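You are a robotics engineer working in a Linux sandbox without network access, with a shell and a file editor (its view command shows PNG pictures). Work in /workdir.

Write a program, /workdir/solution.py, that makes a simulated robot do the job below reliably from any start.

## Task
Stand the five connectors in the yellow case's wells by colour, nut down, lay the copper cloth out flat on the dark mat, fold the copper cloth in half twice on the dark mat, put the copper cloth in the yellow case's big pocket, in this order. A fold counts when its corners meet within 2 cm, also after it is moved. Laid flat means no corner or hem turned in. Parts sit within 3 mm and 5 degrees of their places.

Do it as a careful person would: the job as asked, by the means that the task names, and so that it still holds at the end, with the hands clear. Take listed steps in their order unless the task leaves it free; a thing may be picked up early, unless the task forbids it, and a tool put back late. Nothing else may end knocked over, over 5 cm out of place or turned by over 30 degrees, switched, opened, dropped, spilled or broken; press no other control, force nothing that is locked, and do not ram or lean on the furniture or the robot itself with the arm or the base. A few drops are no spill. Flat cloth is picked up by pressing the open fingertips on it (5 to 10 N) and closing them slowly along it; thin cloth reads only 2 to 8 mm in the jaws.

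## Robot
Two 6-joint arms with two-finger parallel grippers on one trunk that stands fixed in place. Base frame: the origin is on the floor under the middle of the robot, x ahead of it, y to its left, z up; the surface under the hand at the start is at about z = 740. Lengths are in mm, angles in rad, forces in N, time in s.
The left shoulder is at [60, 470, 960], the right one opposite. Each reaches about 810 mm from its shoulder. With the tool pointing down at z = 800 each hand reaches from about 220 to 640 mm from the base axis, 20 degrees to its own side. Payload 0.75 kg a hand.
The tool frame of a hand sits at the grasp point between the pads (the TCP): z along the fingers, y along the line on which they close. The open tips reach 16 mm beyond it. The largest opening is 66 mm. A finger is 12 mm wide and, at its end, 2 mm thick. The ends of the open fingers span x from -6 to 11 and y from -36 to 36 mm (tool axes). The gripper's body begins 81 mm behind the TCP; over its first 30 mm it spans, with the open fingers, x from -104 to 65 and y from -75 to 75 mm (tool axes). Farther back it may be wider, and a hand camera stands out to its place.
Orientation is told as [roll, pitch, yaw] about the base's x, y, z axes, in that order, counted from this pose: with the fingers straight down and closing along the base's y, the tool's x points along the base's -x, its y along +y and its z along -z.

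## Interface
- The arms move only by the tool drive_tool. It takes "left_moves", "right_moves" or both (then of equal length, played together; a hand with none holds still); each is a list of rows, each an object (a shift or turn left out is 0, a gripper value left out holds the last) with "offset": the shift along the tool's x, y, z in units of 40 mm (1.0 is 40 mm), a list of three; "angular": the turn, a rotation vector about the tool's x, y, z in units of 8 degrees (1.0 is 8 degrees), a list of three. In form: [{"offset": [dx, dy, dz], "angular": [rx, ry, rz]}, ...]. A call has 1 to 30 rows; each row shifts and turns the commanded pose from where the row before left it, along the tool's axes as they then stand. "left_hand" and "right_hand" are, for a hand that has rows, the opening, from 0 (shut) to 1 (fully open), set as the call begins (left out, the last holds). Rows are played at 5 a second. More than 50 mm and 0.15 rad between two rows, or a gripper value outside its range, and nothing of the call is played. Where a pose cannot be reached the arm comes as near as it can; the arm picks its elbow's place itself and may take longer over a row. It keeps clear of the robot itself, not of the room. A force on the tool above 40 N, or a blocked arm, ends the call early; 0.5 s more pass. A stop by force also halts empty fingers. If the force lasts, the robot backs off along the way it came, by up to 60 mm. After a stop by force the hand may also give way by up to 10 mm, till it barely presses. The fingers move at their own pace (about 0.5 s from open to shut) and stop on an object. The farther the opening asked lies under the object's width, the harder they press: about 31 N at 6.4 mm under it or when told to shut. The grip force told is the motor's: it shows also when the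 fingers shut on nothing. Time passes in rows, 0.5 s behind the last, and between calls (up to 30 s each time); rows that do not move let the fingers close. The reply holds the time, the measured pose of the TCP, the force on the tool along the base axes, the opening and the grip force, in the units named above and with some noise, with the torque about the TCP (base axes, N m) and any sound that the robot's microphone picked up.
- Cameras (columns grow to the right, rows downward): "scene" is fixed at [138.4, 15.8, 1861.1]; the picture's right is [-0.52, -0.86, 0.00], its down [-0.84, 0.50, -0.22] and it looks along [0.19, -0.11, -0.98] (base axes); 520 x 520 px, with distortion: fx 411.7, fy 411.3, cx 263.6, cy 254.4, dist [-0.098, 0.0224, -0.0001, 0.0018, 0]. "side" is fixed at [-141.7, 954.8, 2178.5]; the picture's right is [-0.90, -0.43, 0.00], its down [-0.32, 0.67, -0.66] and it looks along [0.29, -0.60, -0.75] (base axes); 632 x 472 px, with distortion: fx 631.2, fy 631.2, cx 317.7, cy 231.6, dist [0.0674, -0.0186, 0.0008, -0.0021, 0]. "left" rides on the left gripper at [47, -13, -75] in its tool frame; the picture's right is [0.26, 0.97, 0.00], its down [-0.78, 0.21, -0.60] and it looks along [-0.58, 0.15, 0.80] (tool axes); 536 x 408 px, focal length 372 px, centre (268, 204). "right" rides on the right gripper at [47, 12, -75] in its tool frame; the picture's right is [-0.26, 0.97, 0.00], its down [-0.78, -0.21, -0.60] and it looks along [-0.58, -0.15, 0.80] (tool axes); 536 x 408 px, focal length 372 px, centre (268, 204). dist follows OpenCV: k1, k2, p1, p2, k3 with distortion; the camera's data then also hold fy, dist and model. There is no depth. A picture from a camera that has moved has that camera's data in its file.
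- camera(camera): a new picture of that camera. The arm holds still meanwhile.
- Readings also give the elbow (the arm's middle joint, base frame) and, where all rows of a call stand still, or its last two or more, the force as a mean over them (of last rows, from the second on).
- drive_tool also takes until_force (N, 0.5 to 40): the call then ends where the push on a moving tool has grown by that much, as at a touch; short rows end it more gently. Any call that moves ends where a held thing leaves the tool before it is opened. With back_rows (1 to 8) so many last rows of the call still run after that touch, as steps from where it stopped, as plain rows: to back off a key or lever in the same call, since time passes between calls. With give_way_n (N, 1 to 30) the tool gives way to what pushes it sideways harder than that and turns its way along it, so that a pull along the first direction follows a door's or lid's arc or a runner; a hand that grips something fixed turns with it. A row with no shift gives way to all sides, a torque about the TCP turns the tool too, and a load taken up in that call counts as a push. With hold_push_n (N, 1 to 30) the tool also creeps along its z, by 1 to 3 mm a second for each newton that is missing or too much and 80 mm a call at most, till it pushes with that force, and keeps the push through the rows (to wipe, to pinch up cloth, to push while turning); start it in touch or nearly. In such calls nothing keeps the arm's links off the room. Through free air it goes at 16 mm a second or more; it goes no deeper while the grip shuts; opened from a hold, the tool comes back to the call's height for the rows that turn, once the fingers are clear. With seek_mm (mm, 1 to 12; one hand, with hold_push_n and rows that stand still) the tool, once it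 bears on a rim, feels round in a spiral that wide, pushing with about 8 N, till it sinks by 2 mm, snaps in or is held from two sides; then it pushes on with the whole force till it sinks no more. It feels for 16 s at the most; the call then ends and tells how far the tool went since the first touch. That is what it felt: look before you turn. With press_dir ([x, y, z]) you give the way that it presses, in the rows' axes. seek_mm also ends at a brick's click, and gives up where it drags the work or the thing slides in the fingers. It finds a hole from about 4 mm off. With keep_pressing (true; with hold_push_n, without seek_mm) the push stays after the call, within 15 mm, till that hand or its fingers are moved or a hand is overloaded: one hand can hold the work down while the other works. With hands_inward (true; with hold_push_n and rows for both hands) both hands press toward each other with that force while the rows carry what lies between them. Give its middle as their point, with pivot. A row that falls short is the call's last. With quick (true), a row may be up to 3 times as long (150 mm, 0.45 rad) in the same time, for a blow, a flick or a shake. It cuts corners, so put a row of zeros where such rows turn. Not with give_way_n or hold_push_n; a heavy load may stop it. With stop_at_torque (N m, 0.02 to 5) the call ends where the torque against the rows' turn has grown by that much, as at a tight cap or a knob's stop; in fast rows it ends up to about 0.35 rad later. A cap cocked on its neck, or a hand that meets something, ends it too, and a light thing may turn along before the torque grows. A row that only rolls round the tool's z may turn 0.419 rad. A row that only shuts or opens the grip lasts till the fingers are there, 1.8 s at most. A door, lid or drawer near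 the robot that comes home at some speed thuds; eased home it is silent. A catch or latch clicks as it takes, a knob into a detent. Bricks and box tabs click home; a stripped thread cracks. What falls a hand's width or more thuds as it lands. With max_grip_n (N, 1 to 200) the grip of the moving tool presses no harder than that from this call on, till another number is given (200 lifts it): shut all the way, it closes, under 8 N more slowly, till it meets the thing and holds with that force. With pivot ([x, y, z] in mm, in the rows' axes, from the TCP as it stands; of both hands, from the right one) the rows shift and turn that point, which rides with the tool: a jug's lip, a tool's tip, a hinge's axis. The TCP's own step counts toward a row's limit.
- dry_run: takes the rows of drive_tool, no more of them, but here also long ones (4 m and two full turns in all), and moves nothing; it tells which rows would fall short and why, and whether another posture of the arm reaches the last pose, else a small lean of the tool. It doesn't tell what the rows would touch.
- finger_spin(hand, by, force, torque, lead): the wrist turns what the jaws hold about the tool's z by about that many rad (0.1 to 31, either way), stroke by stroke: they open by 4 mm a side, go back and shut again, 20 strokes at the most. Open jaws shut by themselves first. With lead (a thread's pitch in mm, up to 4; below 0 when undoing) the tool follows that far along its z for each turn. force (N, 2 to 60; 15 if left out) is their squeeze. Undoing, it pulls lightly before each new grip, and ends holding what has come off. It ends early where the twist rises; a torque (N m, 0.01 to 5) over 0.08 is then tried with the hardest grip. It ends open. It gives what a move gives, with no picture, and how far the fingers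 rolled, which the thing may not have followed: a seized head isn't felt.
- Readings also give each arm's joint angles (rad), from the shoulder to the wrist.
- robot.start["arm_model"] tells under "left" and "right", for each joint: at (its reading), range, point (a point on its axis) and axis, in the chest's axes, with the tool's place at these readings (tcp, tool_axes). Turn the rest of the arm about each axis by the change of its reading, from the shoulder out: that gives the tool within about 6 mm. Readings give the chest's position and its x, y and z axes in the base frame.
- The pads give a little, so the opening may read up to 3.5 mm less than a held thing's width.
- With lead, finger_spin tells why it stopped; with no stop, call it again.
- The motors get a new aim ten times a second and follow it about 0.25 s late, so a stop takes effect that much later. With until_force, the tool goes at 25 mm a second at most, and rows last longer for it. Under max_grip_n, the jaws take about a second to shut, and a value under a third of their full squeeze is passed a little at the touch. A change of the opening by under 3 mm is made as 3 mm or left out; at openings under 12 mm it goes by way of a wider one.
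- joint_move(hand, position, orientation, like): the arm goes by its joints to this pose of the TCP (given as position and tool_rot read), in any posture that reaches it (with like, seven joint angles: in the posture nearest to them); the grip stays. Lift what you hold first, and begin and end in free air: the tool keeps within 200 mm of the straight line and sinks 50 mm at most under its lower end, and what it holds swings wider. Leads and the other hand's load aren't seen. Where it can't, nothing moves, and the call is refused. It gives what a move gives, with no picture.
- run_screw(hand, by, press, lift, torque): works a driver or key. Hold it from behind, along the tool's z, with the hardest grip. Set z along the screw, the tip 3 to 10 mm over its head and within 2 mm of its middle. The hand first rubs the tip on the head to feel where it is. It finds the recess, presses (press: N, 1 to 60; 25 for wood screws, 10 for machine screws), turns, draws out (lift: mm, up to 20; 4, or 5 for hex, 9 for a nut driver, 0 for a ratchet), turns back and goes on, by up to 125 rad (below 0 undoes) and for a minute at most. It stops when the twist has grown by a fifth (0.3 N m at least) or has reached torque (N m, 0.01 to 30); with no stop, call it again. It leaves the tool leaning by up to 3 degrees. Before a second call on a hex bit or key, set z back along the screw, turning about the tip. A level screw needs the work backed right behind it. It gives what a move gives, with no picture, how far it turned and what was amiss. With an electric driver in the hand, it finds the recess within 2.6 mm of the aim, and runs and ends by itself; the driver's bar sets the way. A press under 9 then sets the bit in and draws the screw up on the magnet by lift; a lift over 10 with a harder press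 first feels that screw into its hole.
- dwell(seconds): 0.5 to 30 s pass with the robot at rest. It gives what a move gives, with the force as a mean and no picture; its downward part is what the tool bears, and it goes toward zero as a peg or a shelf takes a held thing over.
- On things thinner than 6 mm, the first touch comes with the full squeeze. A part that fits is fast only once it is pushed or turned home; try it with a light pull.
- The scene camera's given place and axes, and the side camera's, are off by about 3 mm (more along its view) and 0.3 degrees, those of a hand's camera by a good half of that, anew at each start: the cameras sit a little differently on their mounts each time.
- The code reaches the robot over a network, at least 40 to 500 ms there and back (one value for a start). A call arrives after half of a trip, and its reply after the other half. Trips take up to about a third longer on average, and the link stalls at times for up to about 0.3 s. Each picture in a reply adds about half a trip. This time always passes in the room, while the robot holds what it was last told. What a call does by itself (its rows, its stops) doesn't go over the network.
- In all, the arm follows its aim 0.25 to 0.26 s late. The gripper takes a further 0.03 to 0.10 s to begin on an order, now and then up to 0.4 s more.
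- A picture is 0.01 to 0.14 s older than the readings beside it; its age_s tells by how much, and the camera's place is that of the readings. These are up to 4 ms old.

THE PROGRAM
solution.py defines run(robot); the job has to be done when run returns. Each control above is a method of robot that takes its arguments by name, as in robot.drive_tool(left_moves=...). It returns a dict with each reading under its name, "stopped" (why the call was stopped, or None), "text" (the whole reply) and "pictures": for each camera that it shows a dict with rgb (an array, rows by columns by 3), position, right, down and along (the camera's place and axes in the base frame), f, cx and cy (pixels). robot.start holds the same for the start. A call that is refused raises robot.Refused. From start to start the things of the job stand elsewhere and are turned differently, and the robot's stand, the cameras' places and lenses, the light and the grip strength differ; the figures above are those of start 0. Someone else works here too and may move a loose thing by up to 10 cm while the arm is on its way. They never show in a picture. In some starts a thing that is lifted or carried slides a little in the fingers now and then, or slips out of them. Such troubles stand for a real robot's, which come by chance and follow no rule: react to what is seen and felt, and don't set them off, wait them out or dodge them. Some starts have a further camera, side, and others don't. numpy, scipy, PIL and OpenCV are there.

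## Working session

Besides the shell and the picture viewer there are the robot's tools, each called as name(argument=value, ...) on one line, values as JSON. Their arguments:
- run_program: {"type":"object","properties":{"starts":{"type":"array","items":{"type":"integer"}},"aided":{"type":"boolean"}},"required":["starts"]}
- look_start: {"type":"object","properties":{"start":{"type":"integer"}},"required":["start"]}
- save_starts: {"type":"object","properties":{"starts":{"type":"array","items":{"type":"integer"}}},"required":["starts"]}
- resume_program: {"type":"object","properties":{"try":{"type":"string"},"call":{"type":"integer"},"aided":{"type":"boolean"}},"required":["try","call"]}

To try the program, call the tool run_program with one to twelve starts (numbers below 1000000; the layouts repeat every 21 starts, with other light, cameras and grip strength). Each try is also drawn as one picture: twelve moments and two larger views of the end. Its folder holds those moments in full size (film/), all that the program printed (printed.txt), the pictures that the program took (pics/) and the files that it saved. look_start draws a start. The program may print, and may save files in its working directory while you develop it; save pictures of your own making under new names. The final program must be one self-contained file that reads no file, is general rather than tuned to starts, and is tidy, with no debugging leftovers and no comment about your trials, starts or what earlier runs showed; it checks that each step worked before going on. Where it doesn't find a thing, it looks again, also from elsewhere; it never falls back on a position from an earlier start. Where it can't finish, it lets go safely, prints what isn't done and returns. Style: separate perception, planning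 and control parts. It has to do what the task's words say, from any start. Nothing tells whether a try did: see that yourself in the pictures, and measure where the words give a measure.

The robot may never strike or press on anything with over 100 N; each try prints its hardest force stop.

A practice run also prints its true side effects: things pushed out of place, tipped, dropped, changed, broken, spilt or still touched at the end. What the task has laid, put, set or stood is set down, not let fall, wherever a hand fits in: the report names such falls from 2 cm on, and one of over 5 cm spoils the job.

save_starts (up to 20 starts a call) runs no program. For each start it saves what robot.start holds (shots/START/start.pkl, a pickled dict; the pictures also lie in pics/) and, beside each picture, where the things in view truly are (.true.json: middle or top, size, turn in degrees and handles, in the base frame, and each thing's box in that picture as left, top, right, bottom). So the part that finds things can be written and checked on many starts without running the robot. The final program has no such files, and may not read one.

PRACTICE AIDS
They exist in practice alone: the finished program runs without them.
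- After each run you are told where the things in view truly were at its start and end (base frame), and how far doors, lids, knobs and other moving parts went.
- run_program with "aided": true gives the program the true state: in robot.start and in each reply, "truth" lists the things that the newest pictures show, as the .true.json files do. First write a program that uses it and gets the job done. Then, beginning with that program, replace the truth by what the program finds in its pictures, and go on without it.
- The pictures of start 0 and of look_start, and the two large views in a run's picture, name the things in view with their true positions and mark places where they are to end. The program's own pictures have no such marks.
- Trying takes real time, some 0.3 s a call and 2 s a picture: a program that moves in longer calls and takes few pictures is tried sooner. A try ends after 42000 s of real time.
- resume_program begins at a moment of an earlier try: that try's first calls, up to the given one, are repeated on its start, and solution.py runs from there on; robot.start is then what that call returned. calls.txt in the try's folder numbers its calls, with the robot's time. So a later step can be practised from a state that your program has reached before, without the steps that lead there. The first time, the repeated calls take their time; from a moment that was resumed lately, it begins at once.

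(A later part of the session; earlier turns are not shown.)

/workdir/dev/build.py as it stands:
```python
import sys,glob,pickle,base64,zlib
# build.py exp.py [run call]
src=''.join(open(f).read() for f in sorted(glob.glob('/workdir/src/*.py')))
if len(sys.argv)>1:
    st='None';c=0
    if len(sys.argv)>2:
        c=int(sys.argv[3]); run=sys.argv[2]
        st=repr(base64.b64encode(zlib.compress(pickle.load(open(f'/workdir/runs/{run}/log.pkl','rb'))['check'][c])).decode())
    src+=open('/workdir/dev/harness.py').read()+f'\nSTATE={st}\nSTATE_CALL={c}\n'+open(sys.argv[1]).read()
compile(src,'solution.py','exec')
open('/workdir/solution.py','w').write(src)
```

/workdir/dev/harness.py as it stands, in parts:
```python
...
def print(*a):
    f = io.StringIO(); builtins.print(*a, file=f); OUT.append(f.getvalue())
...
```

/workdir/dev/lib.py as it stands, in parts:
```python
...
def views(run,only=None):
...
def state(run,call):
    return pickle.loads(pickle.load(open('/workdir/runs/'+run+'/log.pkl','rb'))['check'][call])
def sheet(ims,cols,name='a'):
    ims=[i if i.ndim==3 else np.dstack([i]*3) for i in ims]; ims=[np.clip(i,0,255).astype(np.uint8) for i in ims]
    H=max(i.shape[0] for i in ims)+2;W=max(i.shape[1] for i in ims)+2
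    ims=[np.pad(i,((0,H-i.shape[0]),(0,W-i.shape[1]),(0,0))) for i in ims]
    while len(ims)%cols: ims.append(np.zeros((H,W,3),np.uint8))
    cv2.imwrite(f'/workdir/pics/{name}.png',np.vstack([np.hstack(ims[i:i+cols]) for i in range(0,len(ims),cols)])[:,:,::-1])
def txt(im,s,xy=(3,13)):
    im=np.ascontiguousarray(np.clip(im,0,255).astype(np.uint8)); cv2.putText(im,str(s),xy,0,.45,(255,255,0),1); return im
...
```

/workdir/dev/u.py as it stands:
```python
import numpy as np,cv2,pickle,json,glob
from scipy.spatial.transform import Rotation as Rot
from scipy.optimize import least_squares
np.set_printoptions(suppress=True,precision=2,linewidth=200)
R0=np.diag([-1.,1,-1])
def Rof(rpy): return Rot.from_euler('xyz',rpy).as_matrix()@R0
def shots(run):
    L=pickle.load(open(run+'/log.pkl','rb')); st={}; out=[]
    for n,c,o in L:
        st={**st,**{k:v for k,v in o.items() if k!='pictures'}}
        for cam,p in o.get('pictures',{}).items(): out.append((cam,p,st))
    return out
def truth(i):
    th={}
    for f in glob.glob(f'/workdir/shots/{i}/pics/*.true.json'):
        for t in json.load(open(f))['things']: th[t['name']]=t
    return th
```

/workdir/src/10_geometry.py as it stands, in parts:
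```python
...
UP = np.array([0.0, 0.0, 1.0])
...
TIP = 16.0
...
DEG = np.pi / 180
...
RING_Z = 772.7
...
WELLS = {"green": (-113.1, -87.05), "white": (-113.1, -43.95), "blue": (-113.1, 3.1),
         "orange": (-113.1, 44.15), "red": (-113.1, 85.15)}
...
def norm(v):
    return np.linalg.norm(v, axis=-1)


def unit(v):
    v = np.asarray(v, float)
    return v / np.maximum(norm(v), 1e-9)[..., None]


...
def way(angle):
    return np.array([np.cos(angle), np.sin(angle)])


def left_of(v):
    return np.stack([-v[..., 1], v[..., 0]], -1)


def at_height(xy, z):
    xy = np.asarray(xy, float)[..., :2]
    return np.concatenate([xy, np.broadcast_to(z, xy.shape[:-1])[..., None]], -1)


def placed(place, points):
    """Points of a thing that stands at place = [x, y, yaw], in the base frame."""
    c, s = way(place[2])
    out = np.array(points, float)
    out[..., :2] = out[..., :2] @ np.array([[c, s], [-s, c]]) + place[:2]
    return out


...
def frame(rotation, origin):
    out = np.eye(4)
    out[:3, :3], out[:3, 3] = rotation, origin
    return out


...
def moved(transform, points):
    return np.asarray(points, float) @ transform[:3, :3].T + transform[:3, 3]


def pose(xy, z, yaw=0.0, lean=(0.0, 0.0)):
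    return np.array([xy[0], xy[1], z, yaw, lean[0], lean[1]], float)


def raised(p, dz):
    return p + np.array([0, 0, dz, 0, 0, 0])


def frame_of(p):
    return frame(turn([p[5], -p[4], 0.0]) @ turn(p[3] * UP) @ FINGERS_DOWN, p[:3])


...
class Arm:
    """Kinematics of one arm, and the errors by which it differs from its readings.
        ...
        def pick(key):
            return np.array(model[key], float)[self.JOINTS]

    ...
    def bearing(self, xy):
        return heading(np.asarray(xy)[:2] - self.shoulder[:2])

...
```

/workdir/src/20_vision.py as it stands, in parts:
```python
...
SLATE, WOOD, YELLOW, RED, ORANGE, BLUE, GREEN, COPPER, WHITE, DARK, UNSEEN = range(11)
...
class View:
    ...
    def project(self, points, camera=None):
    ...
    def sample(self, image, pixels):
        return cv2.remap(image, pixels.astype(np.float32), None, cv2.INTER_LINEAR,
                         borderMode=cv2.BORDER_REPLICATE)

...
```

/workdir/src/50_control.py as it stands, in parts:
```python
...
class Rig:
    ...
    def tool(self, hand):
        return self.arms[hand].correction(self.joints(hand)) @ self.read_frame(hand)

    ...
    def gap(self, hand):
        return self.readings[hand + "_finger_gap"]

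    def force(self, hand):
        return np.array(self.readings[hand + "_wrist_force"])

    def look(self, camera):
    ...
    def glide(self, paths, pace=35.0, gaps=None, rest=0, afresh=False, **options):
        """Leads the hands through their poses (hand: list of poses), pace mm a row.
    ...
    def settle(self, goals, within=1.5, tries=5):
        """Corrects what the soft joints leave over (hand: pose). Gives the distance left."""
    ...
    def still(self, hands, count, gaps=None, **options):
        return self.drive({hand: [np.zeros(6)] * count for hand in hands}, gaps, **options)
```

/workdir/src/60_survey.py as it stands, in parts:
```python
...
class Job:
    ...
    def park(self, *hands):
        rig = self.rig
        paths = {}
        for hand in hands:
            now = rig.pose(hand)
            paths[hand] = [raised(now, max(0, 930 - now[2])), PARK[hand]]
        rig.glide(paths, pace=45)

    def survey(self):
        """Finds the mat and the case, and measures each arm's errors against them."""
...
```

View /workdir/pics/b.png

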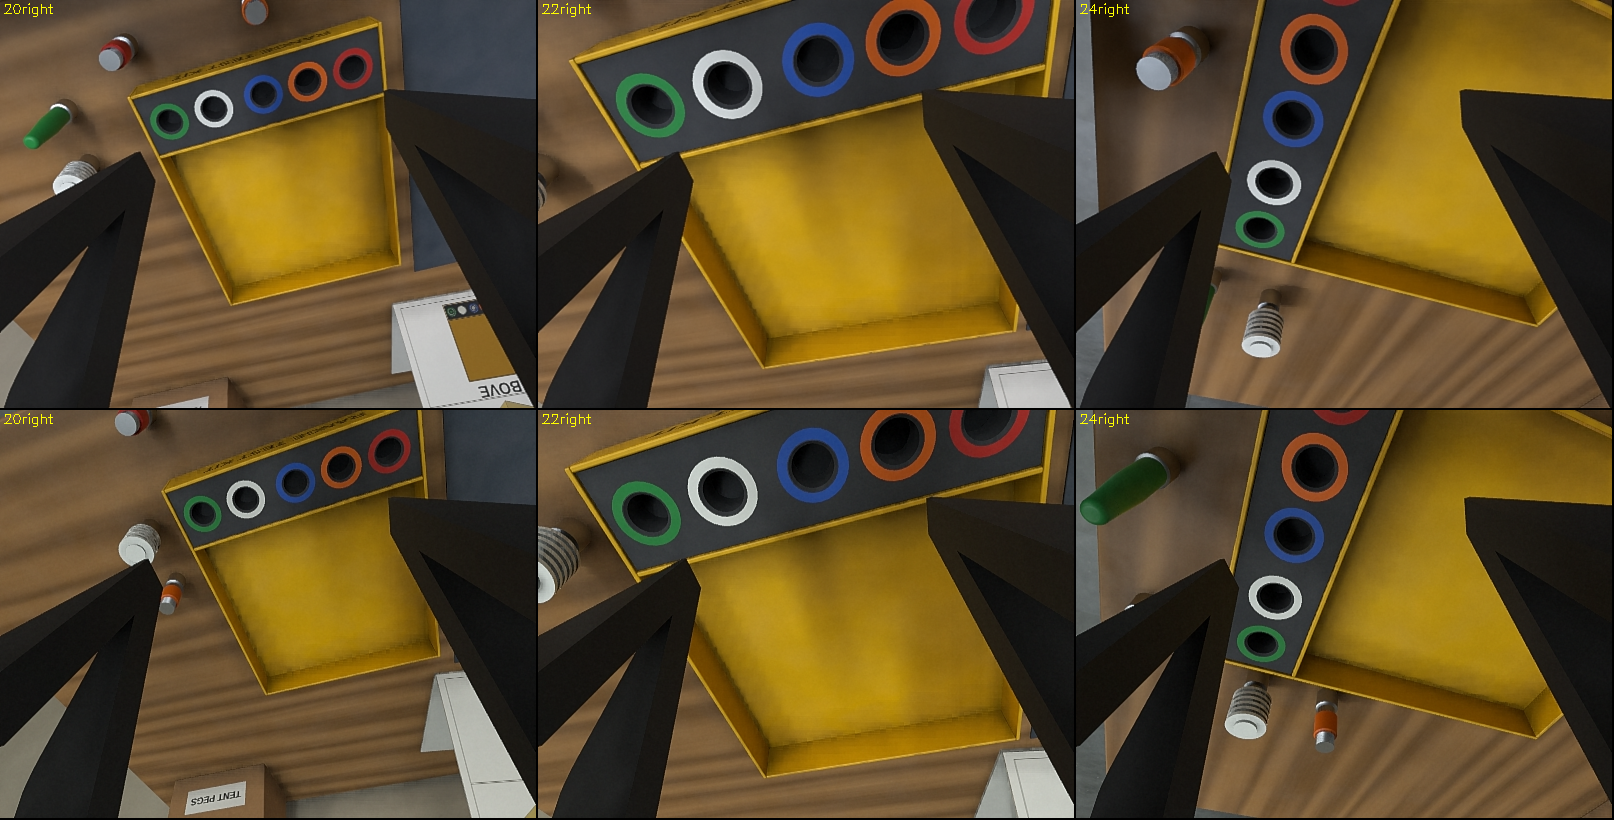

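```bash
cd /workdir/dev; python3 - <<'E'
from lib import *
best={}
for run,i in (('008_start1',1),('008_start2',2),('008_start4',4),('008_start5',5),('008_start6',6),('008_start7',7)):
    st=state(run,38); t=truth(i); off=st['job']['case'][:2]-t['yellow case']['centre'][:2]
    print(run,off,st['job']['case'][2], st['job']['mat'][:2]-t['dark mat']['top'][:2])
    for v in views(run,lambda d:d['camera']=='right' and d['call']<39):
        v.frame=Arm.true_camera if False else v.frame
        for n,th in t.items():
            if any(k in n for k in('atten','load','aerial')) and v.call>22:
                p=np.r_[th['centre'][:2]+off,770]; px=v.project(p)
                d=p-v.eye; ang=np.degrees(np.arctan2(norm(d[:2]),-d[2]))
                if 30<px[0]<500 and 40<px[1]<370 and d@v.frame[:3,2]>0 and ang>30 and v.pick(v.labels,px[None],0)[0]!=DARK:
                    best.setdefault(n,[]).append((norm(d)/np.sin(np.radians(ang))**.5,v,p,ang))
ims=[]
for n,l in best.items():
    for _,v,p,ang in sorted(l,key=lambda a:a[0])[:2]:
        side=at_height(left_of(unit((p-v.eye)[:2])),0)
        u,z=np.meshgrid(np.arange(-25,25,.2),np.arange(835,725,-.2))
        P=np.r_[p[:2],0]+u[...,None]*side+z[...,None]*UP
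        im=np.clip(v.sample(v.rgb,v.project(P))*1.3,0,255).astype(np.uint8)
        for zz in range(730,835,10): cv2.line(im,(0,(835-zz)*5),(15,(835-zz)*5),(255,255,0))
        ims.append(txt(im,'%d deg %d mm'%(ang,norm(p-v.eye))))
sheet(ims,5)
E
```

```text
008_start1 [-0.13  1.16] 0.0026210081427752146 [-0.64  0.9 ]
008_start2 [3.12 0.4 ] 0.004071357336942596 [2.26 0.31]
008_start4 [-0.6   0.06] 0.003757417874288626 [-1.57  0.15]
008_start5 [-4.27 -0.51] 0.0023370748292108226 [-4.6  -0.54]
008_start6 [-0.59 -0.81] 0.0004056113229140153 [-0.34 -1.02]
008_start7 [-1.38 -0.24] -0.0033116376935814706 [ 0.14 -0.27]
```

View /workdir/pics/a.png

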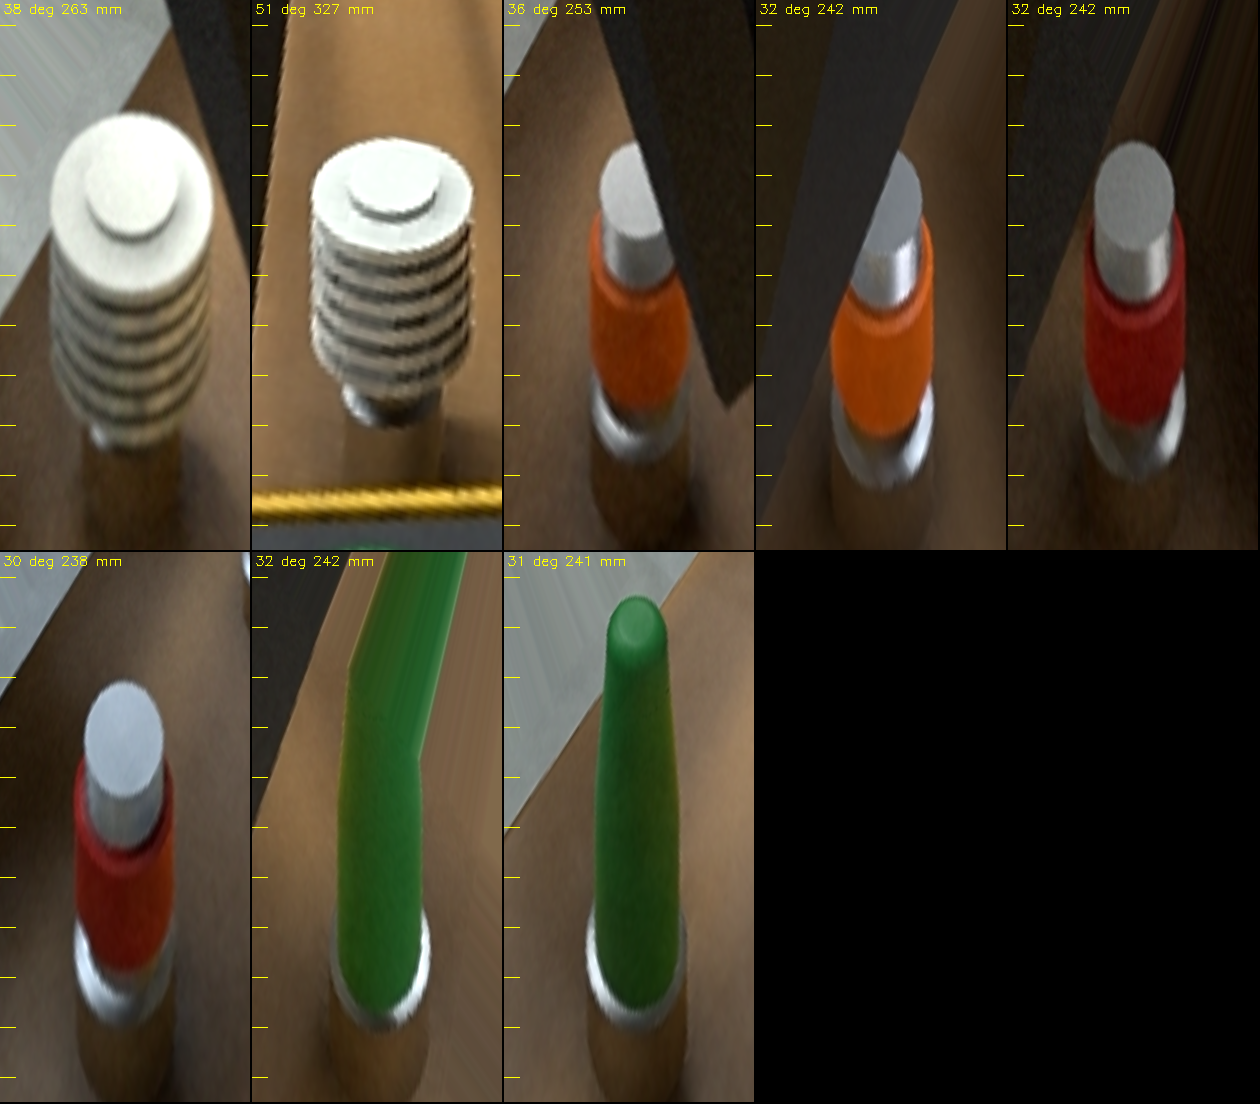

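```bash
cd /workdir/dev; cat >> lib.py <<'E'
PAL=np.array([(70,80,100),(150,110,60),(230,200,0),(255,0,0),(255,130,0),(0,60,255),(0,200,0),(255,160,170),(255,255,255),(0,0,0),(90,0,90)],np.uint8)
def crop(im,px,r,s=1):
    o=cv2.getRectSubPix(np.clip(im,0,255).astype(np.uint8),(2*r,2*r),tuple(float(a) for a in px)); return cv2.resize(o,None,fx=s,fy=s,interpolation=cv2.INTER_NEAREST)
E
python3 - <<'E'
from lib import *
ims=[]
for run,i in (('008_start1',1),('008_start2',2),('008_start4',4),('008_start5',5),('008_start6',6),('008_start7',7)):
    st=state(run,38); t=truth(i); off=st['job']['case'][:2]-t['yellow case']['centre'][:2]
    V=views(run,lambda d:d['camera']=='right' and 21<d['call']<39)
    for n in ('red attenuator','orange attenuator','blue attenuator','white finned load','green stub aerial'):
        p=np.r_[t[n]['centre'][:2]+off,775]; c=[]
        for v in V:
            px=v.project(p)
            if 20<px[0]<516 and 20<px[1]<390 and (p-v.eye)@v.frame[:3,2]>0 and v.pick(v.labels,px[None],0)[0]!=DARK: c.append((norm(p-v.eye),v,px))
        if c:
            _,v,px=min(c,key=lambda a:a[0]); ims+=[crop(v.rgb,px,60),crop(PAL[v.labels],px,60)]
        else: ims+=[np.zeros((5,5,3))]*2
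sheet(ims,10)
E
```

```text
(no output)
```

View /workdir/pics/a.png

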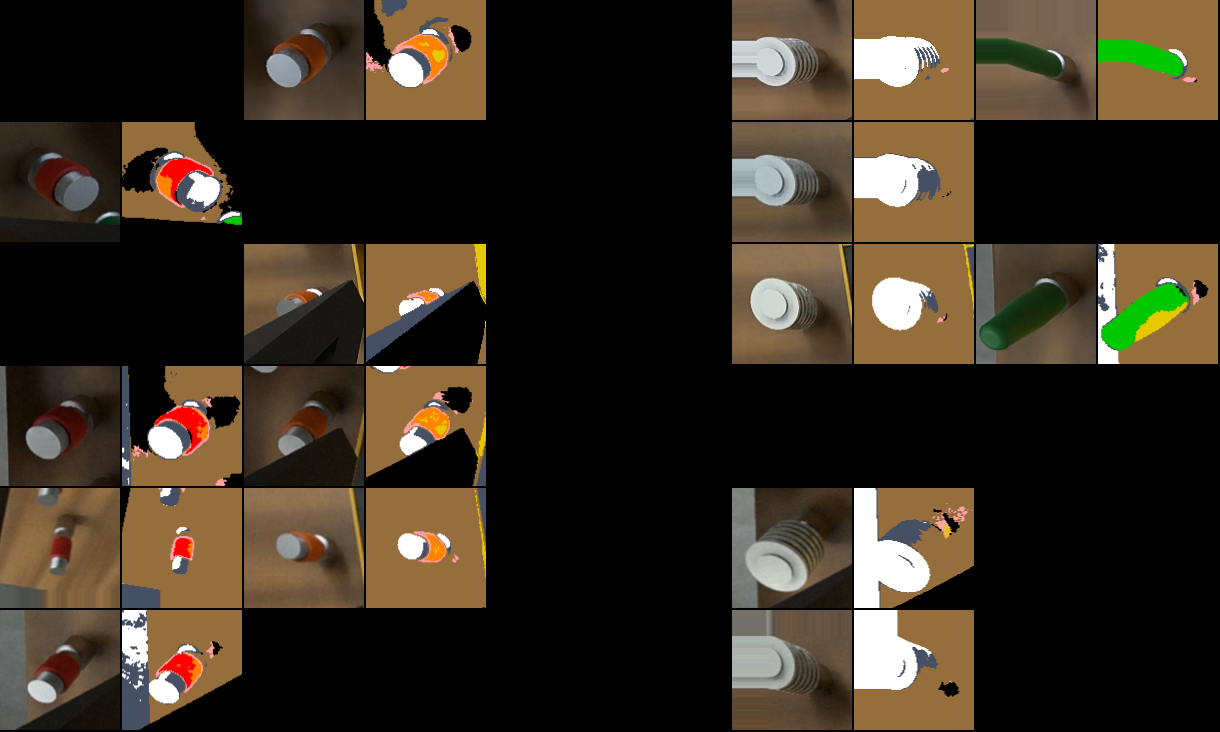

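```bash
cd /workdir/dev; cat > e5.py <<'E'
NAMES={'white':'white finned load','blue':'blue attenuator','orange':'orange attenuator','red':'red attenuator','green':'green stub aerial'}
def thing(job,n):
    for t in job.rig.readings['truth']:
        if t['name']==n: return t
def experiment(job):
    rig=job.rig; L=rig.arms['left']; R=rig.arms['right']
    job.survey(); c=job.case[:2]; T={}
    def note():
        for t in rig.readings['truth']: T[t['name']]=t
    rig.look('scene'); note()
    off=c-T['yellow case']['centre'][:2]
    for o,yaw in (((-210,30),0),((-200,-140),0),((-110,-190),-20)):
        rig.glide({'right':[pose(c+o,980,yaw*DEG)]},pace=45,rest=1); rig.look('right'); note()
    rig.glide({'right':[pose((330,-170),900,0)],'left':[pose((330,130),930,-90*DEG,(0,-50*DEG))]},pace=45,rest=1); rig.look('left')
    rig.glide({'right':[pose((330,-170),900,90*DEG)]},pace=45,rest=1); rig.look('left')
    rig.still(['right'],3,gaps={'right':30}); rig.look('left')
    rig.glide({'right':[pose((330,-170),900,0)]},pace=45,rest=1); rig.look('left')
    job.park('left')
    P={k:np.array(T[n]['centre'][:2])+off for k,n in NAMES.items()}; H={k:T[n]['size'][2] for k,n in NAMES.items()}
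    for k in NAMES:
        p=P.pop(k); W=32 if k=='white' else 20
        def room(yaw):
            d=left_of(way(yaw)); return min([norm(p+s*d*28-q) for s in(-1,1) for q in P.values()]+[45])-3*abs(yaw-R.bearing(p))
        yaw=max(R.bearing(p)+np.arange(-90,91,10)*DEG,key=room)
        rig.glide({'right':[raised(rig.pose('right'),10),pose(p-10*way(yaw),890,yaw)]},pace=45,rest=1,gaps={'right':66}); rig.look('right')
        g=pose(p,740+34+TIP,yaw)
        top=raised(g,H[k]-34+10)
        rig.glide({'right':[top]},pace=30); e=rig.settle({'right':top},1.5,4); rig.look('right')
        rig.glide({'right':[g]},pace=12,gaps={'right':W+20}); e0=(rig.pose('right')-g)[:3]; e=rig.settle({'right':g},1.0,4); rig.look('right')
        print(k,'yaw %.0f'%(yaw/DEG),'before',e0,'after',(rig.pose('right')-g)[:3],(rig.pose('right')-g)[3:]/DEG)
        rig.still(['right'],4,gaps={'right':0}); rig.look('right')
        foot=moved(np.linalg.inv(rig.tool('right')),np.r_[p,740]); print(' foot',foot,'gap',rig.gap('right'),rig.readings['right_grip_force']); foot[1]=0
        rig.glide({'right':[raised(g,50 if H[k]>70 or True else 0),raised(g,92)]},pace=20); rig.look('right')
        w=placed(job.case,np.array(WELLS[k])); y2=80*DEG
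        a=pose(w,RING_Z+6,y2); a[:3]-=frame_of(a)[:3,:3]@foot
        rig.glide({'right':[np.r_[a[:2],g[2]+92,a[3:]],raised(a,10)]},pace=30); e0=(rig.pose('right')-raised(a,10))[:3]
        for i in range(5):
            f=moved(rig.tool('right'),foot); d=np.r_[w,RING_Z+6]-f
            print('  miss',d,(rig.pose('right')-a)[3:]/DEG)
            if norm(d[:2])<.8 and abs(d[2])<3: break
            rig.glide({'right':[np.r_[rig.pose('right')[:3]+d,a[3:]]]},pace=15,afresh=True)
        rig.look('right'); print(' gap',rig.gap('right'),'F',rig.force('right'))
        for i in range(3):
            rig.still(['right'],6,hold_push_n=6); f=moved(rig.tool('right'),foot)
            print('  push',f-np.r_[w,RING_Z],(rig.pose('right')-a)[3:]/DEG,rig.force('right'),rig.gap('right'))
        rig.look('right')
        rig.still(['right'],3,gaps={'right':W+14}); rig.look('right')
        rig.glide({'right':[raised(rig.pose('right'),90)]},pace=20); rig.still(['right'],2,gaps={'right':66}); rig.look('right')
        t=thing(job,NAMES[k]); print(' end',t and (np.array(t['centre'][:2])+off-w,t['foot_top_z'],t['tilt']),'t',rig.readings['clock'])
E
python3 build.py e5.py
```

```text
(no output)
```

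run_program(starts=[0,1,2,3,4,5], aided=true)

```text
start 0: the program ran to its end; ended at 86 s after 38 calls; force stops 0; side effects: none; picture: runs/009_start0/film.png
truly, at the start (base frame, mm): red attenuator middle [313.0, -580.0, 768.0], turned -94.0 degrees; orange attenuator middle [222.0, -409.0, 768.0], turned -172.0 degrees; blue attenuator middle [226.0, -301.0, 768.0], turned -99.0 degrees; white finned load middle [253.0, -523.0, 769.0], turned -159.0 degrees; green stub aerial middle [259.0, -344.0, 780.0], turned -52.0 degrees; copper cloth middle [429.0, 304.0, 762.0], its own corners [[524.0, 330.0, 741.0], [429.0, 302.0, 741.0], [327.0, 242.0, 741.0], [506.0, 333.0, 760.0]], 19% lying open; dark mat top [430.0, -30.0, 742.0], turned -90.0 degrees; yellow case's big pocket top [465.0, -375.0, 744.0], turned -90.0 degrees; yellow case middle [435.0, -375.0, 757.0], turned -90.0 degrees; leaflet middle [777.0, 18.0, 873.0], turned -97.0 degrees
truly, at the end (base frame, mm): red attenuator middle [313.0, -580.0, 768.0], turned -94.0 degrees; orange attenuator middle [222.0, -409.0, 768.0], turned -172.0 degrees; blue attenuator middle [226.0, -301.0, 768.0], turned -99.0 degrees; white finned load middle [253.0, -523.0, 769.0], turned -159.0 degrees; green stub aerial middle [259.0, -344.0, 780.0], turned -52.0 degrees; copper cloth middle [429.0, 304.0, 762.0], its own corners [[524.0, 330.0, 741.0], [429.0, 302.0, 741.0], [327.0, 242.0, 741.0], [506.0, 333.0, 760.0]], 19% lying open; dark mat top [430.0, -30.0, 742.0], turned -90.0 degrees; yellow case's big pocket top [465.0, -375.0, 744.0], turned -90.0 degrees
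EXCEPTION

start 1: the program ran to its end; ended at 76 s after 38 calls; force stops 0; side effects: none; picture: runs/009_start1/film.png
truly, at the start (base frame, mm): red attenuator middle [255.0, -479.0, 768.0], turned -88.0 degrees; orange attenuator middle [253.0, -360.0, 768.0], turned -36.0 degrees; blue attenuator middle [227.0, -282.0, 768.0], turned -95.0 degrees; white finned load middle [350.0, -569.0, 769.0], turned 108.0 degrees; green stub aerial middle [292.0, -560.0, 780.0], turned -145.0 degrees; copper cloth middle [443.0, 336.0, 757.0], its own corners [[533.0, 379.0, 741.0], [437.0, 352.0, 741.0], [334.0, 273.0, 741.0], [510.0, 322.0, 741.0]], 21% lying open; dark mat top [430.0, -30.0, 742.0], turned -90.0 degrees; yellow case's big pocket top [465.0, -375.0, 744.0], turned -90.0 degrees; yellow case middle [435.0, -375.0, 757.0], turned -90.0 degrees
truly, at the end (base frame, mm): red attenuator middle [255.0, -479.0, 768.0], turned -88.0 degrees; orange attenuator middle [253.0, -360.0, 768.0], turned -36.0 degrees; blue attenuator middle [227.0, -282.0, 768.0], turned -95.0 degrees; white finned load middle [350.0, -569.0, 769.0], turned 108.0 degrees; green stub aerial middle [292.0, -560.0, 780.0], turned -145.0 degrees; copper cloth middle [443.0, 336.0, 757.0], its own corners [[533.0, 379.0, 741.0], [437.0, 352.0, 741.0], [334.0, 273.0, 741.0], [510.0, 322.0, 741.0]], 21% lying open; dark mat top [430.0, -30.0, 742.0], turned -90.0 degrees; yellow case's big pocket top [465.0, -375.0, 744.0], turned -90.0 degrees
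EXCEPTION

start 2: the program ran to its end; ended at 76 s after 38 calls; force stops 0; side effects: none; picture: runs/009_start2/film.png
truly, at the start (base frame, mm): red attenuator middle [251.0, -373.0, 768.0], turned -73.0 degrees; orange attenuator middle [253.0, -451.0, 768.0], turned -97.0 degrees; blue attenuator middle [244.0, -270.0, 768.0], turned -95.0 degrees; white finned load middle [333.0, -562.0, 769.0], turned 32.0 degrees; green stub aerial middle [237.0, -318.0, 780.0], turned 74.0 degrees; copper cloth middle [402.0, 297.0, 759.0], its own corners [[458.0, 384.0, 741.0], [398.0, 311.0, 741.0], [334.0, 197.0, 741.0], [466.0, 361.0, 741.0]], 23% lying open; dark mat top [430.0, -30.0, 742.0], turned -90.0 degrees; yellow case's big pocket top [465.0, -375.0, 744.0], turned -90.0 degrees; yellow case middle [435.0, -375.0, 757.0], turned -90.0 degrees; leaflet middle [789.0, 22.0, 873.0], turned -94.0 degrees
truly, at the end (base frame, mm): red attenuator middle [251.0, -373.0, 768.0], turned -73.0 degrees; orange attenuator middle [253.0, -451.0, 768.0], turned -97.0 degrees; blue attenuator middle [244.0, -270.0, 768.0], turned -95.0 degrees; white finned load middle [333.0, -562.0, 769.0], turned 32.0 degrees; green stub aerial middle [237.0, -318.0, 780.0], turned 74.0 degrees; copper cloth middle [402.0, 297.0, 759.0], its own corners [[458.0, 384.0, 741.0], [398.0, 311.0, 741.0], [334.0, 197.0, 741.0], [466.0, 361.0, 741.0]], 23% lying open; dark mat top [430.0, -30.0, 742.0], turned -90.0 degrees; yellow case's big pocket top [465.0, -375.0, 744.0], turned -90.0 degrees
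EXCEPTION

start 3: the program ran to its end; ended at 241 s after 201 calls; force stops 0; side effects: none; picture: runs/009_start3/film.png
truly, at the start (base frame, mm): red attenuator middle [417.0, -635.0, 768.0], turned -1.0 degrees; orange attenuator middle [291.0, -512.0, 768.0], turned -87.0 degrees; blue attenuator middle [296.0, -447.0, 768.0], turned 178.0 degrees; white finned load middle [381.0, -587.0, 769.0], turned -72.0 degrees; green stub aerial middle [304.0, -318.0, 780.0], turned 170.0 degrees; copper cloth middle [471.0, 295.0, 761.0], its own corners [[546.0, 360.0, 749.0], [461.0, 302.0, 741.0], [380.0, 218.0, 741.0], [530.0, 288.0, 752.0]], 17% lying open; dark mat top [480.0, -80.0, 742.0], turned -90.0 degrees; yellow case's big pocket top [515.0, -425.0, 744.0], turned -90.0 degrees; yellow case middle [485.0, -425.0, 757.0], turned -90.0 degrees
truly, at the end (base frame, mm): red attenuator middle [423.0, -276.0, 752.0], turned 64.0 degrees; orange attenuator middle [400.0, -348.0, 782.0], turned 0.0 degrees; blue attenuator middle [377.0, -424.0, 778.0], turned -128.0 degrees; white finned load middle [377.0, -471.0, 779.0], turned 28.0 degrees; green stub aerial middle [377.0, -514.0, 790.0], turned -143.0 degrees; copper cloth middle [471.0, 295.0, 761.0], its own corners [[546.0, 360.0, 749.0], [461.0, 302.0, 741.0], [380.0, 218.0, 741.0], [530.0, 288.0, 752.0]], 17% lying open; dark mat top [480.0, -80.0, 742.0], turned -90.0 degrees; yellow case's big pocket top [521.0, -427.0, 744.0], turned -90.0 degrees; yellow case middle [490.0, -427.0, 757.0], turned -90.0 degrees

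start 4: the program ran to its end; ended at 74 s after 38 calls; force stops 0; side effects: none; picture: runs/009_start4/film.png
truly, at the start (base frame, mm): red attenuator middle [281.0, -480.0, 768.0], turned -136.0 degrees; orange attenuator middle [445.0, -532.0, 768.0], turned -56.0 degrees; blue attenuator middle [289.0, -280.0, 768.0], turned -80.0 degrees; white finned load middle [378.0, -529.0, 769.0], turned -111.0 degrees; green stub aerial middle [286.0, -369.0, 780.0], turned -108.0 degrees; copper cloth middle [451.0, 274.0, 759.0], its own corners [[503.0, 358.0, 750.0], [448.0, 287.0, 741.0], [364.0, 184.0, 741.0], [534.0, 336.0, 741.0]], 24% lying open; dark mat top [480.0, -30.0, 742.0], turned -90.0 degrees; yellow case's big pocket top [515.0, -375.0, 744.0], turned -90.0 degrees; yellow case middle [485.0, -375.0, 757.0], turned -90.0 degrees
truly, at the end (base frame, mm): red attenuator middle [281.0, -480.0, 768.0], turned -136.0 degrees; orange attenuator middle [445.0, -532.0, 768.0], turned -56.0 degrees; blue attenuator middle [289.0, -280.0, 768.0], turned -80.0 degrees; white finned load middle [378.0, -529.0, 769.0], turned -111.0 degrees; green stub aerial middle [286.0, -369.0, 780.0], turned -108.0 degrees; copper cloth middle [451.0, 274.0, 759.0], its own corners [[503.0, 358.0, 750.0], [448.0, 287.0, 741.0], [364.0, 184.0, 741.0], [534.0, 336.0, 741.0]], 24% lying open; dark mat top [480.0, -30.0, 742.0], turned -90.0 degrees; yellow case's big pocket top [515.0, -375.0, 744.0], turned -90.0 degrees
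EXCEPTION

start 5: the program ran to its end; ended at 73 s after 38 calls; force stops 0; side effects: none; picture: runs/009_start5/film.png
truly, at the start (base frame, mm): red attenuator middle [241.0, -361.0, 768.0], turned -16.0 degrees; orange attenuator middle [259.0, -409.0, 768.0], turned -100.0 degrees; blue attenuator middle [241.0, -274.0, 768.0], turned -85.0 degrees; white finned load middle [241.0, -494.0, 769.0], turned 85.0 degrees; green stub aerial middle [238.0, -315.0, 780.0], turned -85.0 degrees; copper cloth middle [439.0, 307.0, 761.0], its own corners [[519.0, 359.0, 741.0], [435.0, 323.0, 741.0], [351.0, 230.0, 741.0], [489.0, 298.0, 741.0]], 19% lying open; dark mat top [430.0, -30.0, 742.0], turned -90.0 degrees; yellow case's big pocket top [465.0, -375.0, 744.0], turned -90.0 degrees; yellow case middle [435.0, -375.0, 757.0], turned -90.0 degrees; leaflet middle [751.0, -135.0, 873.0], turned -89.0 degrees
truly, at the end (base frame, mm): red attenuator middle [241.0, -361.0, 768.0], turned -16.0 degrees; orange attenuator middle [259.0, -409.0, 768.0], turned -100.0 degrees; blue attenuator middle [241.0, -274.0, 768.0], turned -85.0 degrees; white finned load middle [241.0, -494.0, 769.0], turned 85.0 degrees; green stub aerial middle [238.0, -315.0, 780.0], turned -85.0 degrees; copper cloth middle [439.0, 307.0, 761.0], its own corners [[519.0, 359.0, 741.0], [435.0, 323.0, 741.0], [351.0, 230.0, 741.0], [489.0, 298.0, 741.0]], 19% lying open; dark mat top [430.0, -30.0, 742.0], turned -90.0 degrees; yellow case's big pocket top [465.0, -375.0, 744.0], turned -90.0 degrees
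EXCEPTION
```

```bash
cd /workdir/dev; tail -4 ../runs/009_start0/log.txt; tail -n +17 ../runs/009_start3/log.txt;  python3 - <<'E'
from lib import *
V=views('009_start3',lambda d:d['call']>38)
print([(v.call,v.camera) for v in V])
sheet([txt(v.rgb,str(v.call)+v.camera) for v in V[3:7]],2,'b')
sheet([txt(cv2.resize(v.rgb,None,fx=.62,fy=.62,interpolation=cv2.INTER_AREA),str(v.call)+v.camera) for v in V[7:32]],5,'a')
E
```

```text
  File "solution.py", line 817, in experiment
    off=c-T['yellow case']['centre'][:2]
KeyError: 'yellow case'

white yaw -19 before [4.42 0.06 1.57] after [-2.97  0.43 -1.96] [-0.19 -0.66  0.07]
 foot [-2.01  0.39 48.07] gap 30.6 33.3
  miss [ -3.84   1.07 -15.23] [-0.41  0.77 -0.55]
  miss [ 0.66 -2.46  0.99] [0.04 0.05 0.22]
  miss [0.64 0.26 1.64] [ 0.14  0.03 -0.02]
 gap 30.6 F [ 0.2  0.1 -0.3]
  push [-0.8  -1.66 -7.26] [ 0.26  0.05 -0.15] [-0.5  0.2  0.4] 30.6
  push [ -0.5   -2.53 -22.22] [ 0.4   0.05 -0.33] [ 0.2  0.1 -0.6] 30.6
  push [  0.12  -2.5  -23.72] [ 0.28  0.16 -0.35] [2.2 2.  2.8] 30.6
 end (array([ 1.11, -1.07]), [750.0, 808.0], 0) t 123.1
blue yaw 36 before [1.8  1.32 4.02] after [ 0.25  0.96 -0.06] [0.07 0.3  0.07]
 foot [ 0.65 -0.37 49.72] gap 18.6 33.1
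  miss [ -3.06   2.96 -14.23] [-0.71  0.32 -0.18]
  miss [ 0.71 -2.21 -0.61] [0.22 0.06 0.24]
  miss [ 2.11 -0.75  1.58] [ 0.25 -0.21 -0.02]
  miss [ 3.35 -0.68  3.31] [ 0.3  -0.51 -0.1 ]
  miss [2.67 0.06 2.41] [ 0.19 -0.51 -0.09]
 gap 18.6 F [-1.5 -0.4 -1.1]
  push [ 4.96 -0.11 -0.73] [-0.02  0.98  0.01] [-5.  -0.9 11.6] 18.6
  push [ 4.75 -0.13 -0.64] [-0.01  0.87  0.03] [-0.7 -0.4  2.4] 18.6
  push [ 5.05 -0.2  -0.75] [-0.02  0.87  0.03] [-2.1  0.2  6.1] 18.6
 end (array([ 1.1 , -0.12]), [750.0, 806.0], 0) t 151.9
orange yaw -10 before [ 2.61 -1.37  2.18] after [ 0.58 -0.46 -0.18] [-0.14  0.07  0.05]
 foot [ 0.3   0.15 49.49] gap 18.6 32.9
  miss [ -3.01   1.62 -12.15] [-0.33  0.2  -0.38]
  miss [-2.16 -0.29  0.57] [-0.37 -0.06  0.07]
  miss [2.28 0.69 4.35] [-0.07 -0.35 -0.09]
  miss [5.82 1.21 3.32] [ 0.11 -1.08 -0.24]
  miss [ 2.18 -0.89  1.9 ] [ 0.64 -0.46  0.13]
 gap 18.6 F [ 0.5  1.2 -2. ]
  push [ 8.28  1.73 -0.09] [0.37 1.73 0.29] [-0.7 -1.   0.4] 18.6
  push [ 9.7   2.19 -1.07] [0.24 1.93 0.41] [0.7 1.7 4. ] 18.6
  push [ 9.9   2.17 -1.07] [0.24 2.04 0.39] [-2.3  1.1  8.4] 18.6
 end (array([11.09,  1.83]), [772.0, 829.0], 0) t 181.2
red yaw -24 before [ 0.63 -0.31  2.43] after [ 0.39 -0.34 -0.59] [-0.19  0.19  0.04]
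 foot [ 0.62  0.42 49.  ] gap 18.9 33.5
  miss [ -3.52   2.89 -12.67] [-0.71  0.2  -0.43]
  miss [ -7.01  -1.28 -10.31] [-0.08  1.29  0.45]
  miss [ 6.63 -3.5   8.16] [ 0.82 -0.92 -0.13]
  miss [ 7.96  4.68 11.19] [ 0.21 -1.64 -0.71]
  miss [0.38 1.52 2.03] [-0.07 -0.42 -0.32]
 gap 18.6 F [ 1.5  0.4 -2.3]
  push [7.05 2.03 5.99] [-0.65  1.47  0.6 ] [-1.6  0.7  1.8] 18.6
  push [ 7.81  2.11 -4.5 ] [-0.58  1.52  0.57] [-1.6  0.  -0.1] 18.6
  push [ 8.57  1.99 -6.51] [-0.6   1.65  0.58] [-1.7  0.3  7.3] 18.6
 end (array([51.08, 63.83]), [738.0, 766.0], 90) t 212.1
green yaw 32 before [1.91 0.79 2.78] after [-0.6  -0.39 -1.42] [-0.16 -0.2  -0.28]
 foot [-1.96 -1.22 48.78] gap 15.3 32.3
  miss [ -2.54  -2.23 -14.86] [0.05 0.51 0.36]
  miss [-0.36 -1.42  0.74] [-0.06  0.22  0.36]
  miss [0.36 1.49 1.37] [ 0.27  0.02 -0.26]
  miss [1.42 0.04 1.53] [-0.13 -0.17  0.13]
  miss [ 3.58 -0.38  1.67] [-0.13 -0.62  0.22]
 gap 15.3 F [-2.2 -0.9 -0.7]
  push [ 2.18 -0.02 -4.14] [-0.03 -0.   -0.2 ] [-0.9  2.2  1.8] 15.3
  push [  4.41  -1.02 -17.65] [ 0.01  0.37 -0.42] [0.4 0.7 0.1] 15.3
  push [  4.59  -1.6  -21.6 ] [-0.02  0.37 -0.46] [-0.4  2.2  7.8] 15.3
 end (array([ 5.12, -1.97]), [750.0, 830.0], 0) t 241.1
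[(40, 'right'), (42, 'right'), (44, 'right'), (46, 'left'), (48, 'left'), (50, 'left'), (52, 'left'), (55, 'right'), (59, 'right'), (65, 'right'), (67, 'right'), (69, 'right'), (73, 'right'), (77, 'right'), (79, 'right'), (82, 'right'), (84, 'right'), (90, 'right'), (93, 'right'), (95, 'right'), (97, 'right'), (104, 'right'), (108, 'right'), (110, 'right'), (113, 'right'), (115, 'right'), (118, 'right'), (121, 'right'), (123, 'right'), (125, 'right'), (132, 'right'), (136, 'right'), (138, 'right'), (141, 'right'), (143, 'right'), (147, 'right'), (150, 'right'), (152, 'right'), (154, 'right'), (161, 'right'), (165, 'right'), (167, 'right'), (170, 'right'), (172, 'right'), (175, 'right'), (181, 'right'), (183, 'right'), (185, 'right'), (192, 'right'), (196, 'right'), (198, 'right'), (201, 'right')]
```

View /workdir/pics/a.png

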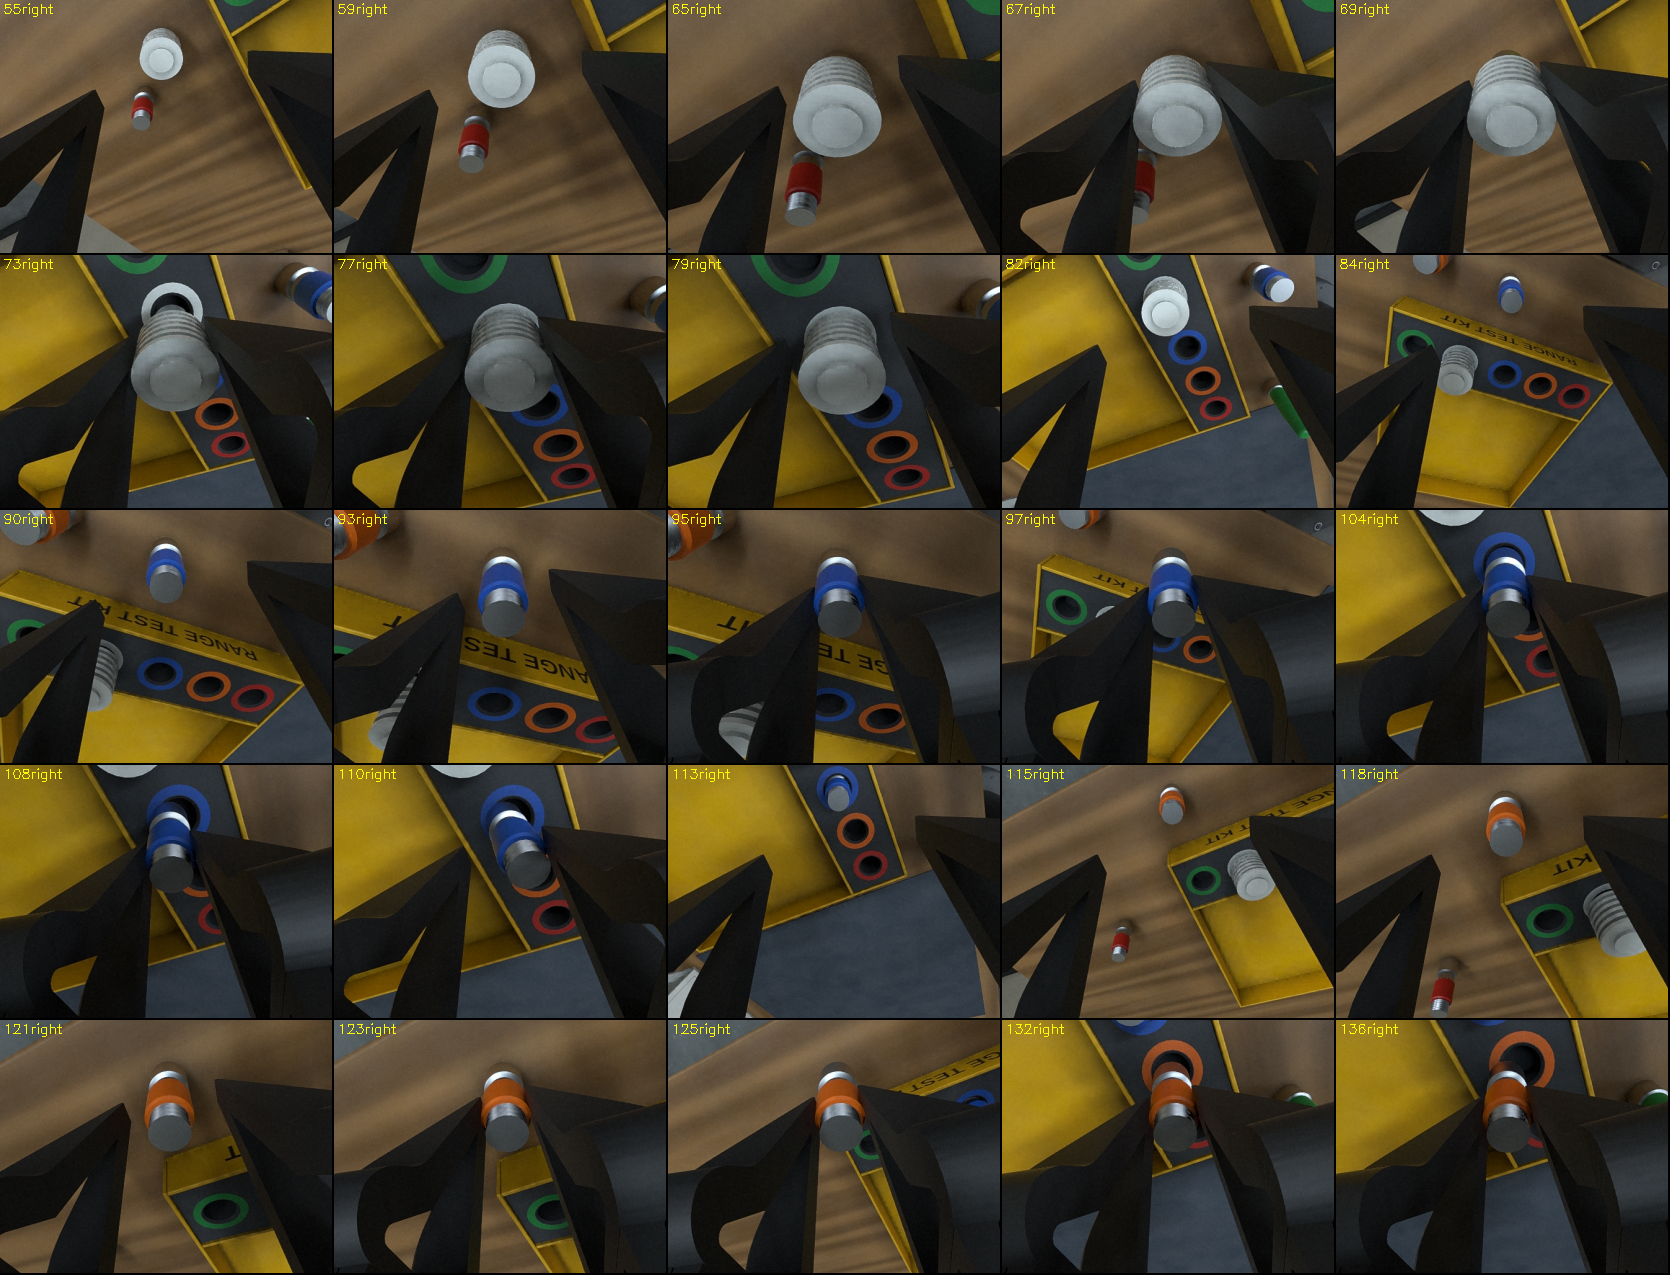

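View /workdir/pics/b.png

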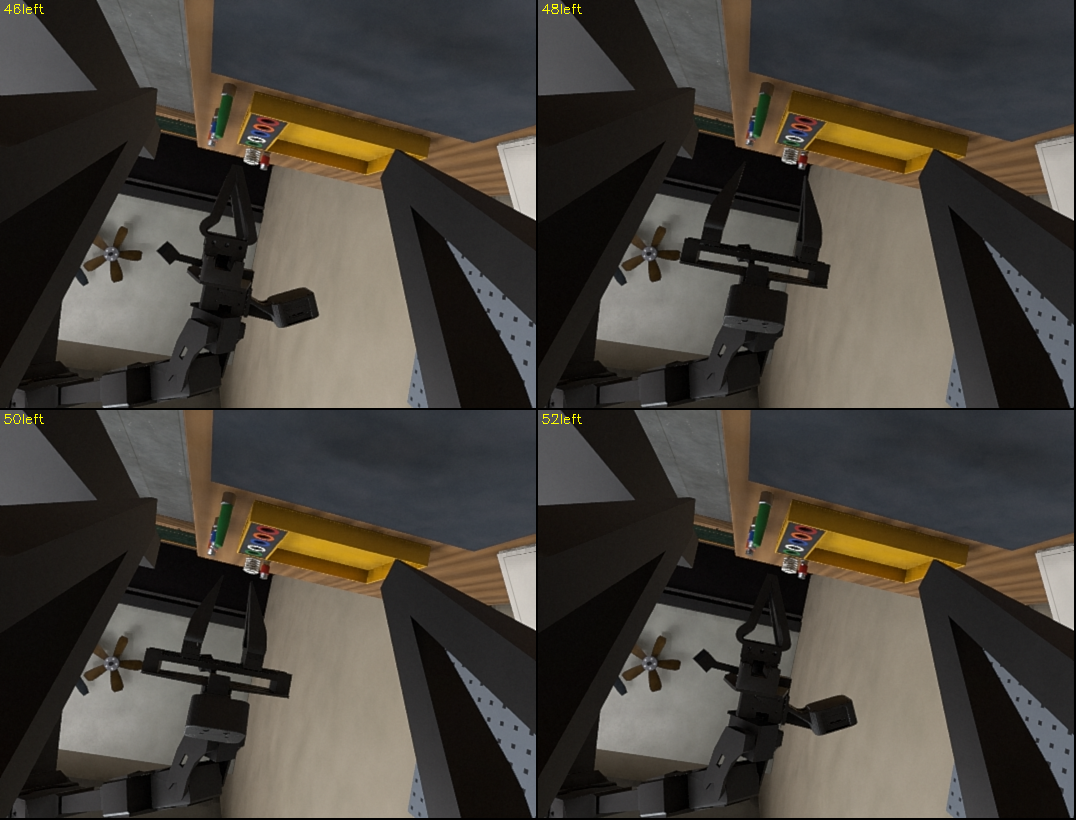

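```bash
cd /workdir/dev; sed -n 155,162p ../runs/009_start3/calls.txt | cut -c1-420; python3 - <<'E'
from lib import *
for c in range(155,166):
    r=state('009_start3',c)['rig']['readings']; print(c,r['clock'],r['right_position'],r['right_tool_rot'],r['right_joint angles'])
print(r['text'])
E
```

```text
155 198.1 s drive_tool
156 198.8 s drive_tool
157 199.7 s drive_tool
158 200.4 s drive_tool
159 201.2 s drive_tool
160 202.0 s drive_tool
161 202.1 s camera
162 203.9 s drive_tool
155 198.1 [378.7, -343.2, 840.9] [-0.016, 0.068, 1.447] [0.417, 0.218, 0.0, 2.08, -0.089, 0.866, -0.972]
156 198.8 [381.0, -339.4, 838.4] [-0.031, 0.049, 1.459] [0.421, 0.222, 0.0, 2.087, -0.08, 0.833, -0.986]
157 199.7 [369.1, -336.9, 820.2] [0.007, 0.063, 1.478] [0.438, 0.26, 0.0, 2.11, -0.072, 0.81, -0.991]
158 200.4 [368.4, -344.6, 817.3] [0.018, 0.075, 1.468] [0.421, 0.267, 0.0, 2.114, -0.079, 0.815, -0.991]
159 201.2 [375.0, -341.7, 826.3] [-0.003, 0.066, 1.461] [0.421, 0.251, 0.0, 2.096, -0.08, 0.827, -0.986]
160 202.0 [377.6, -340.7, 830.8] [-0.018, 0.057, 1.452] [0.421, 0.239, 0.0, 2.094, -0.08, 0.826, -0.977]
161 202.0 [377.6, -340.7, 830.8] [-0.018, 0.057, 1.452] [0.421, 0.239, 0.0, 2.094, -0.08, 0.826, -0.977]
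162 203.9 [380.6, -338.5, 828.1] [-0.033, 0.044, 1.451] [0.421, 0.244, 0.0, 2.098, -0.079, 0.794, -0.977]
163 205.7 [381.1, -338.1, 817.7] [-0.033, 0.043, 1.454] [0.421, 0.271, 0.0, 2.103, -0.08, 0.763, -0.977]
164 207.5 [381.7, -338.1, 815.7] [-0.035, 0.042, 1.454] [0.421, 0.276, 0.0, 2.105, -0.08, 0.754, -0.976]
165 207.5 [381.7, -338.1, 815.7] [-0.035, 0.042, 1.454] [0.421, 0.276, 0.0, 2.105, -0.08, 0.754, -0.976]
taken
```

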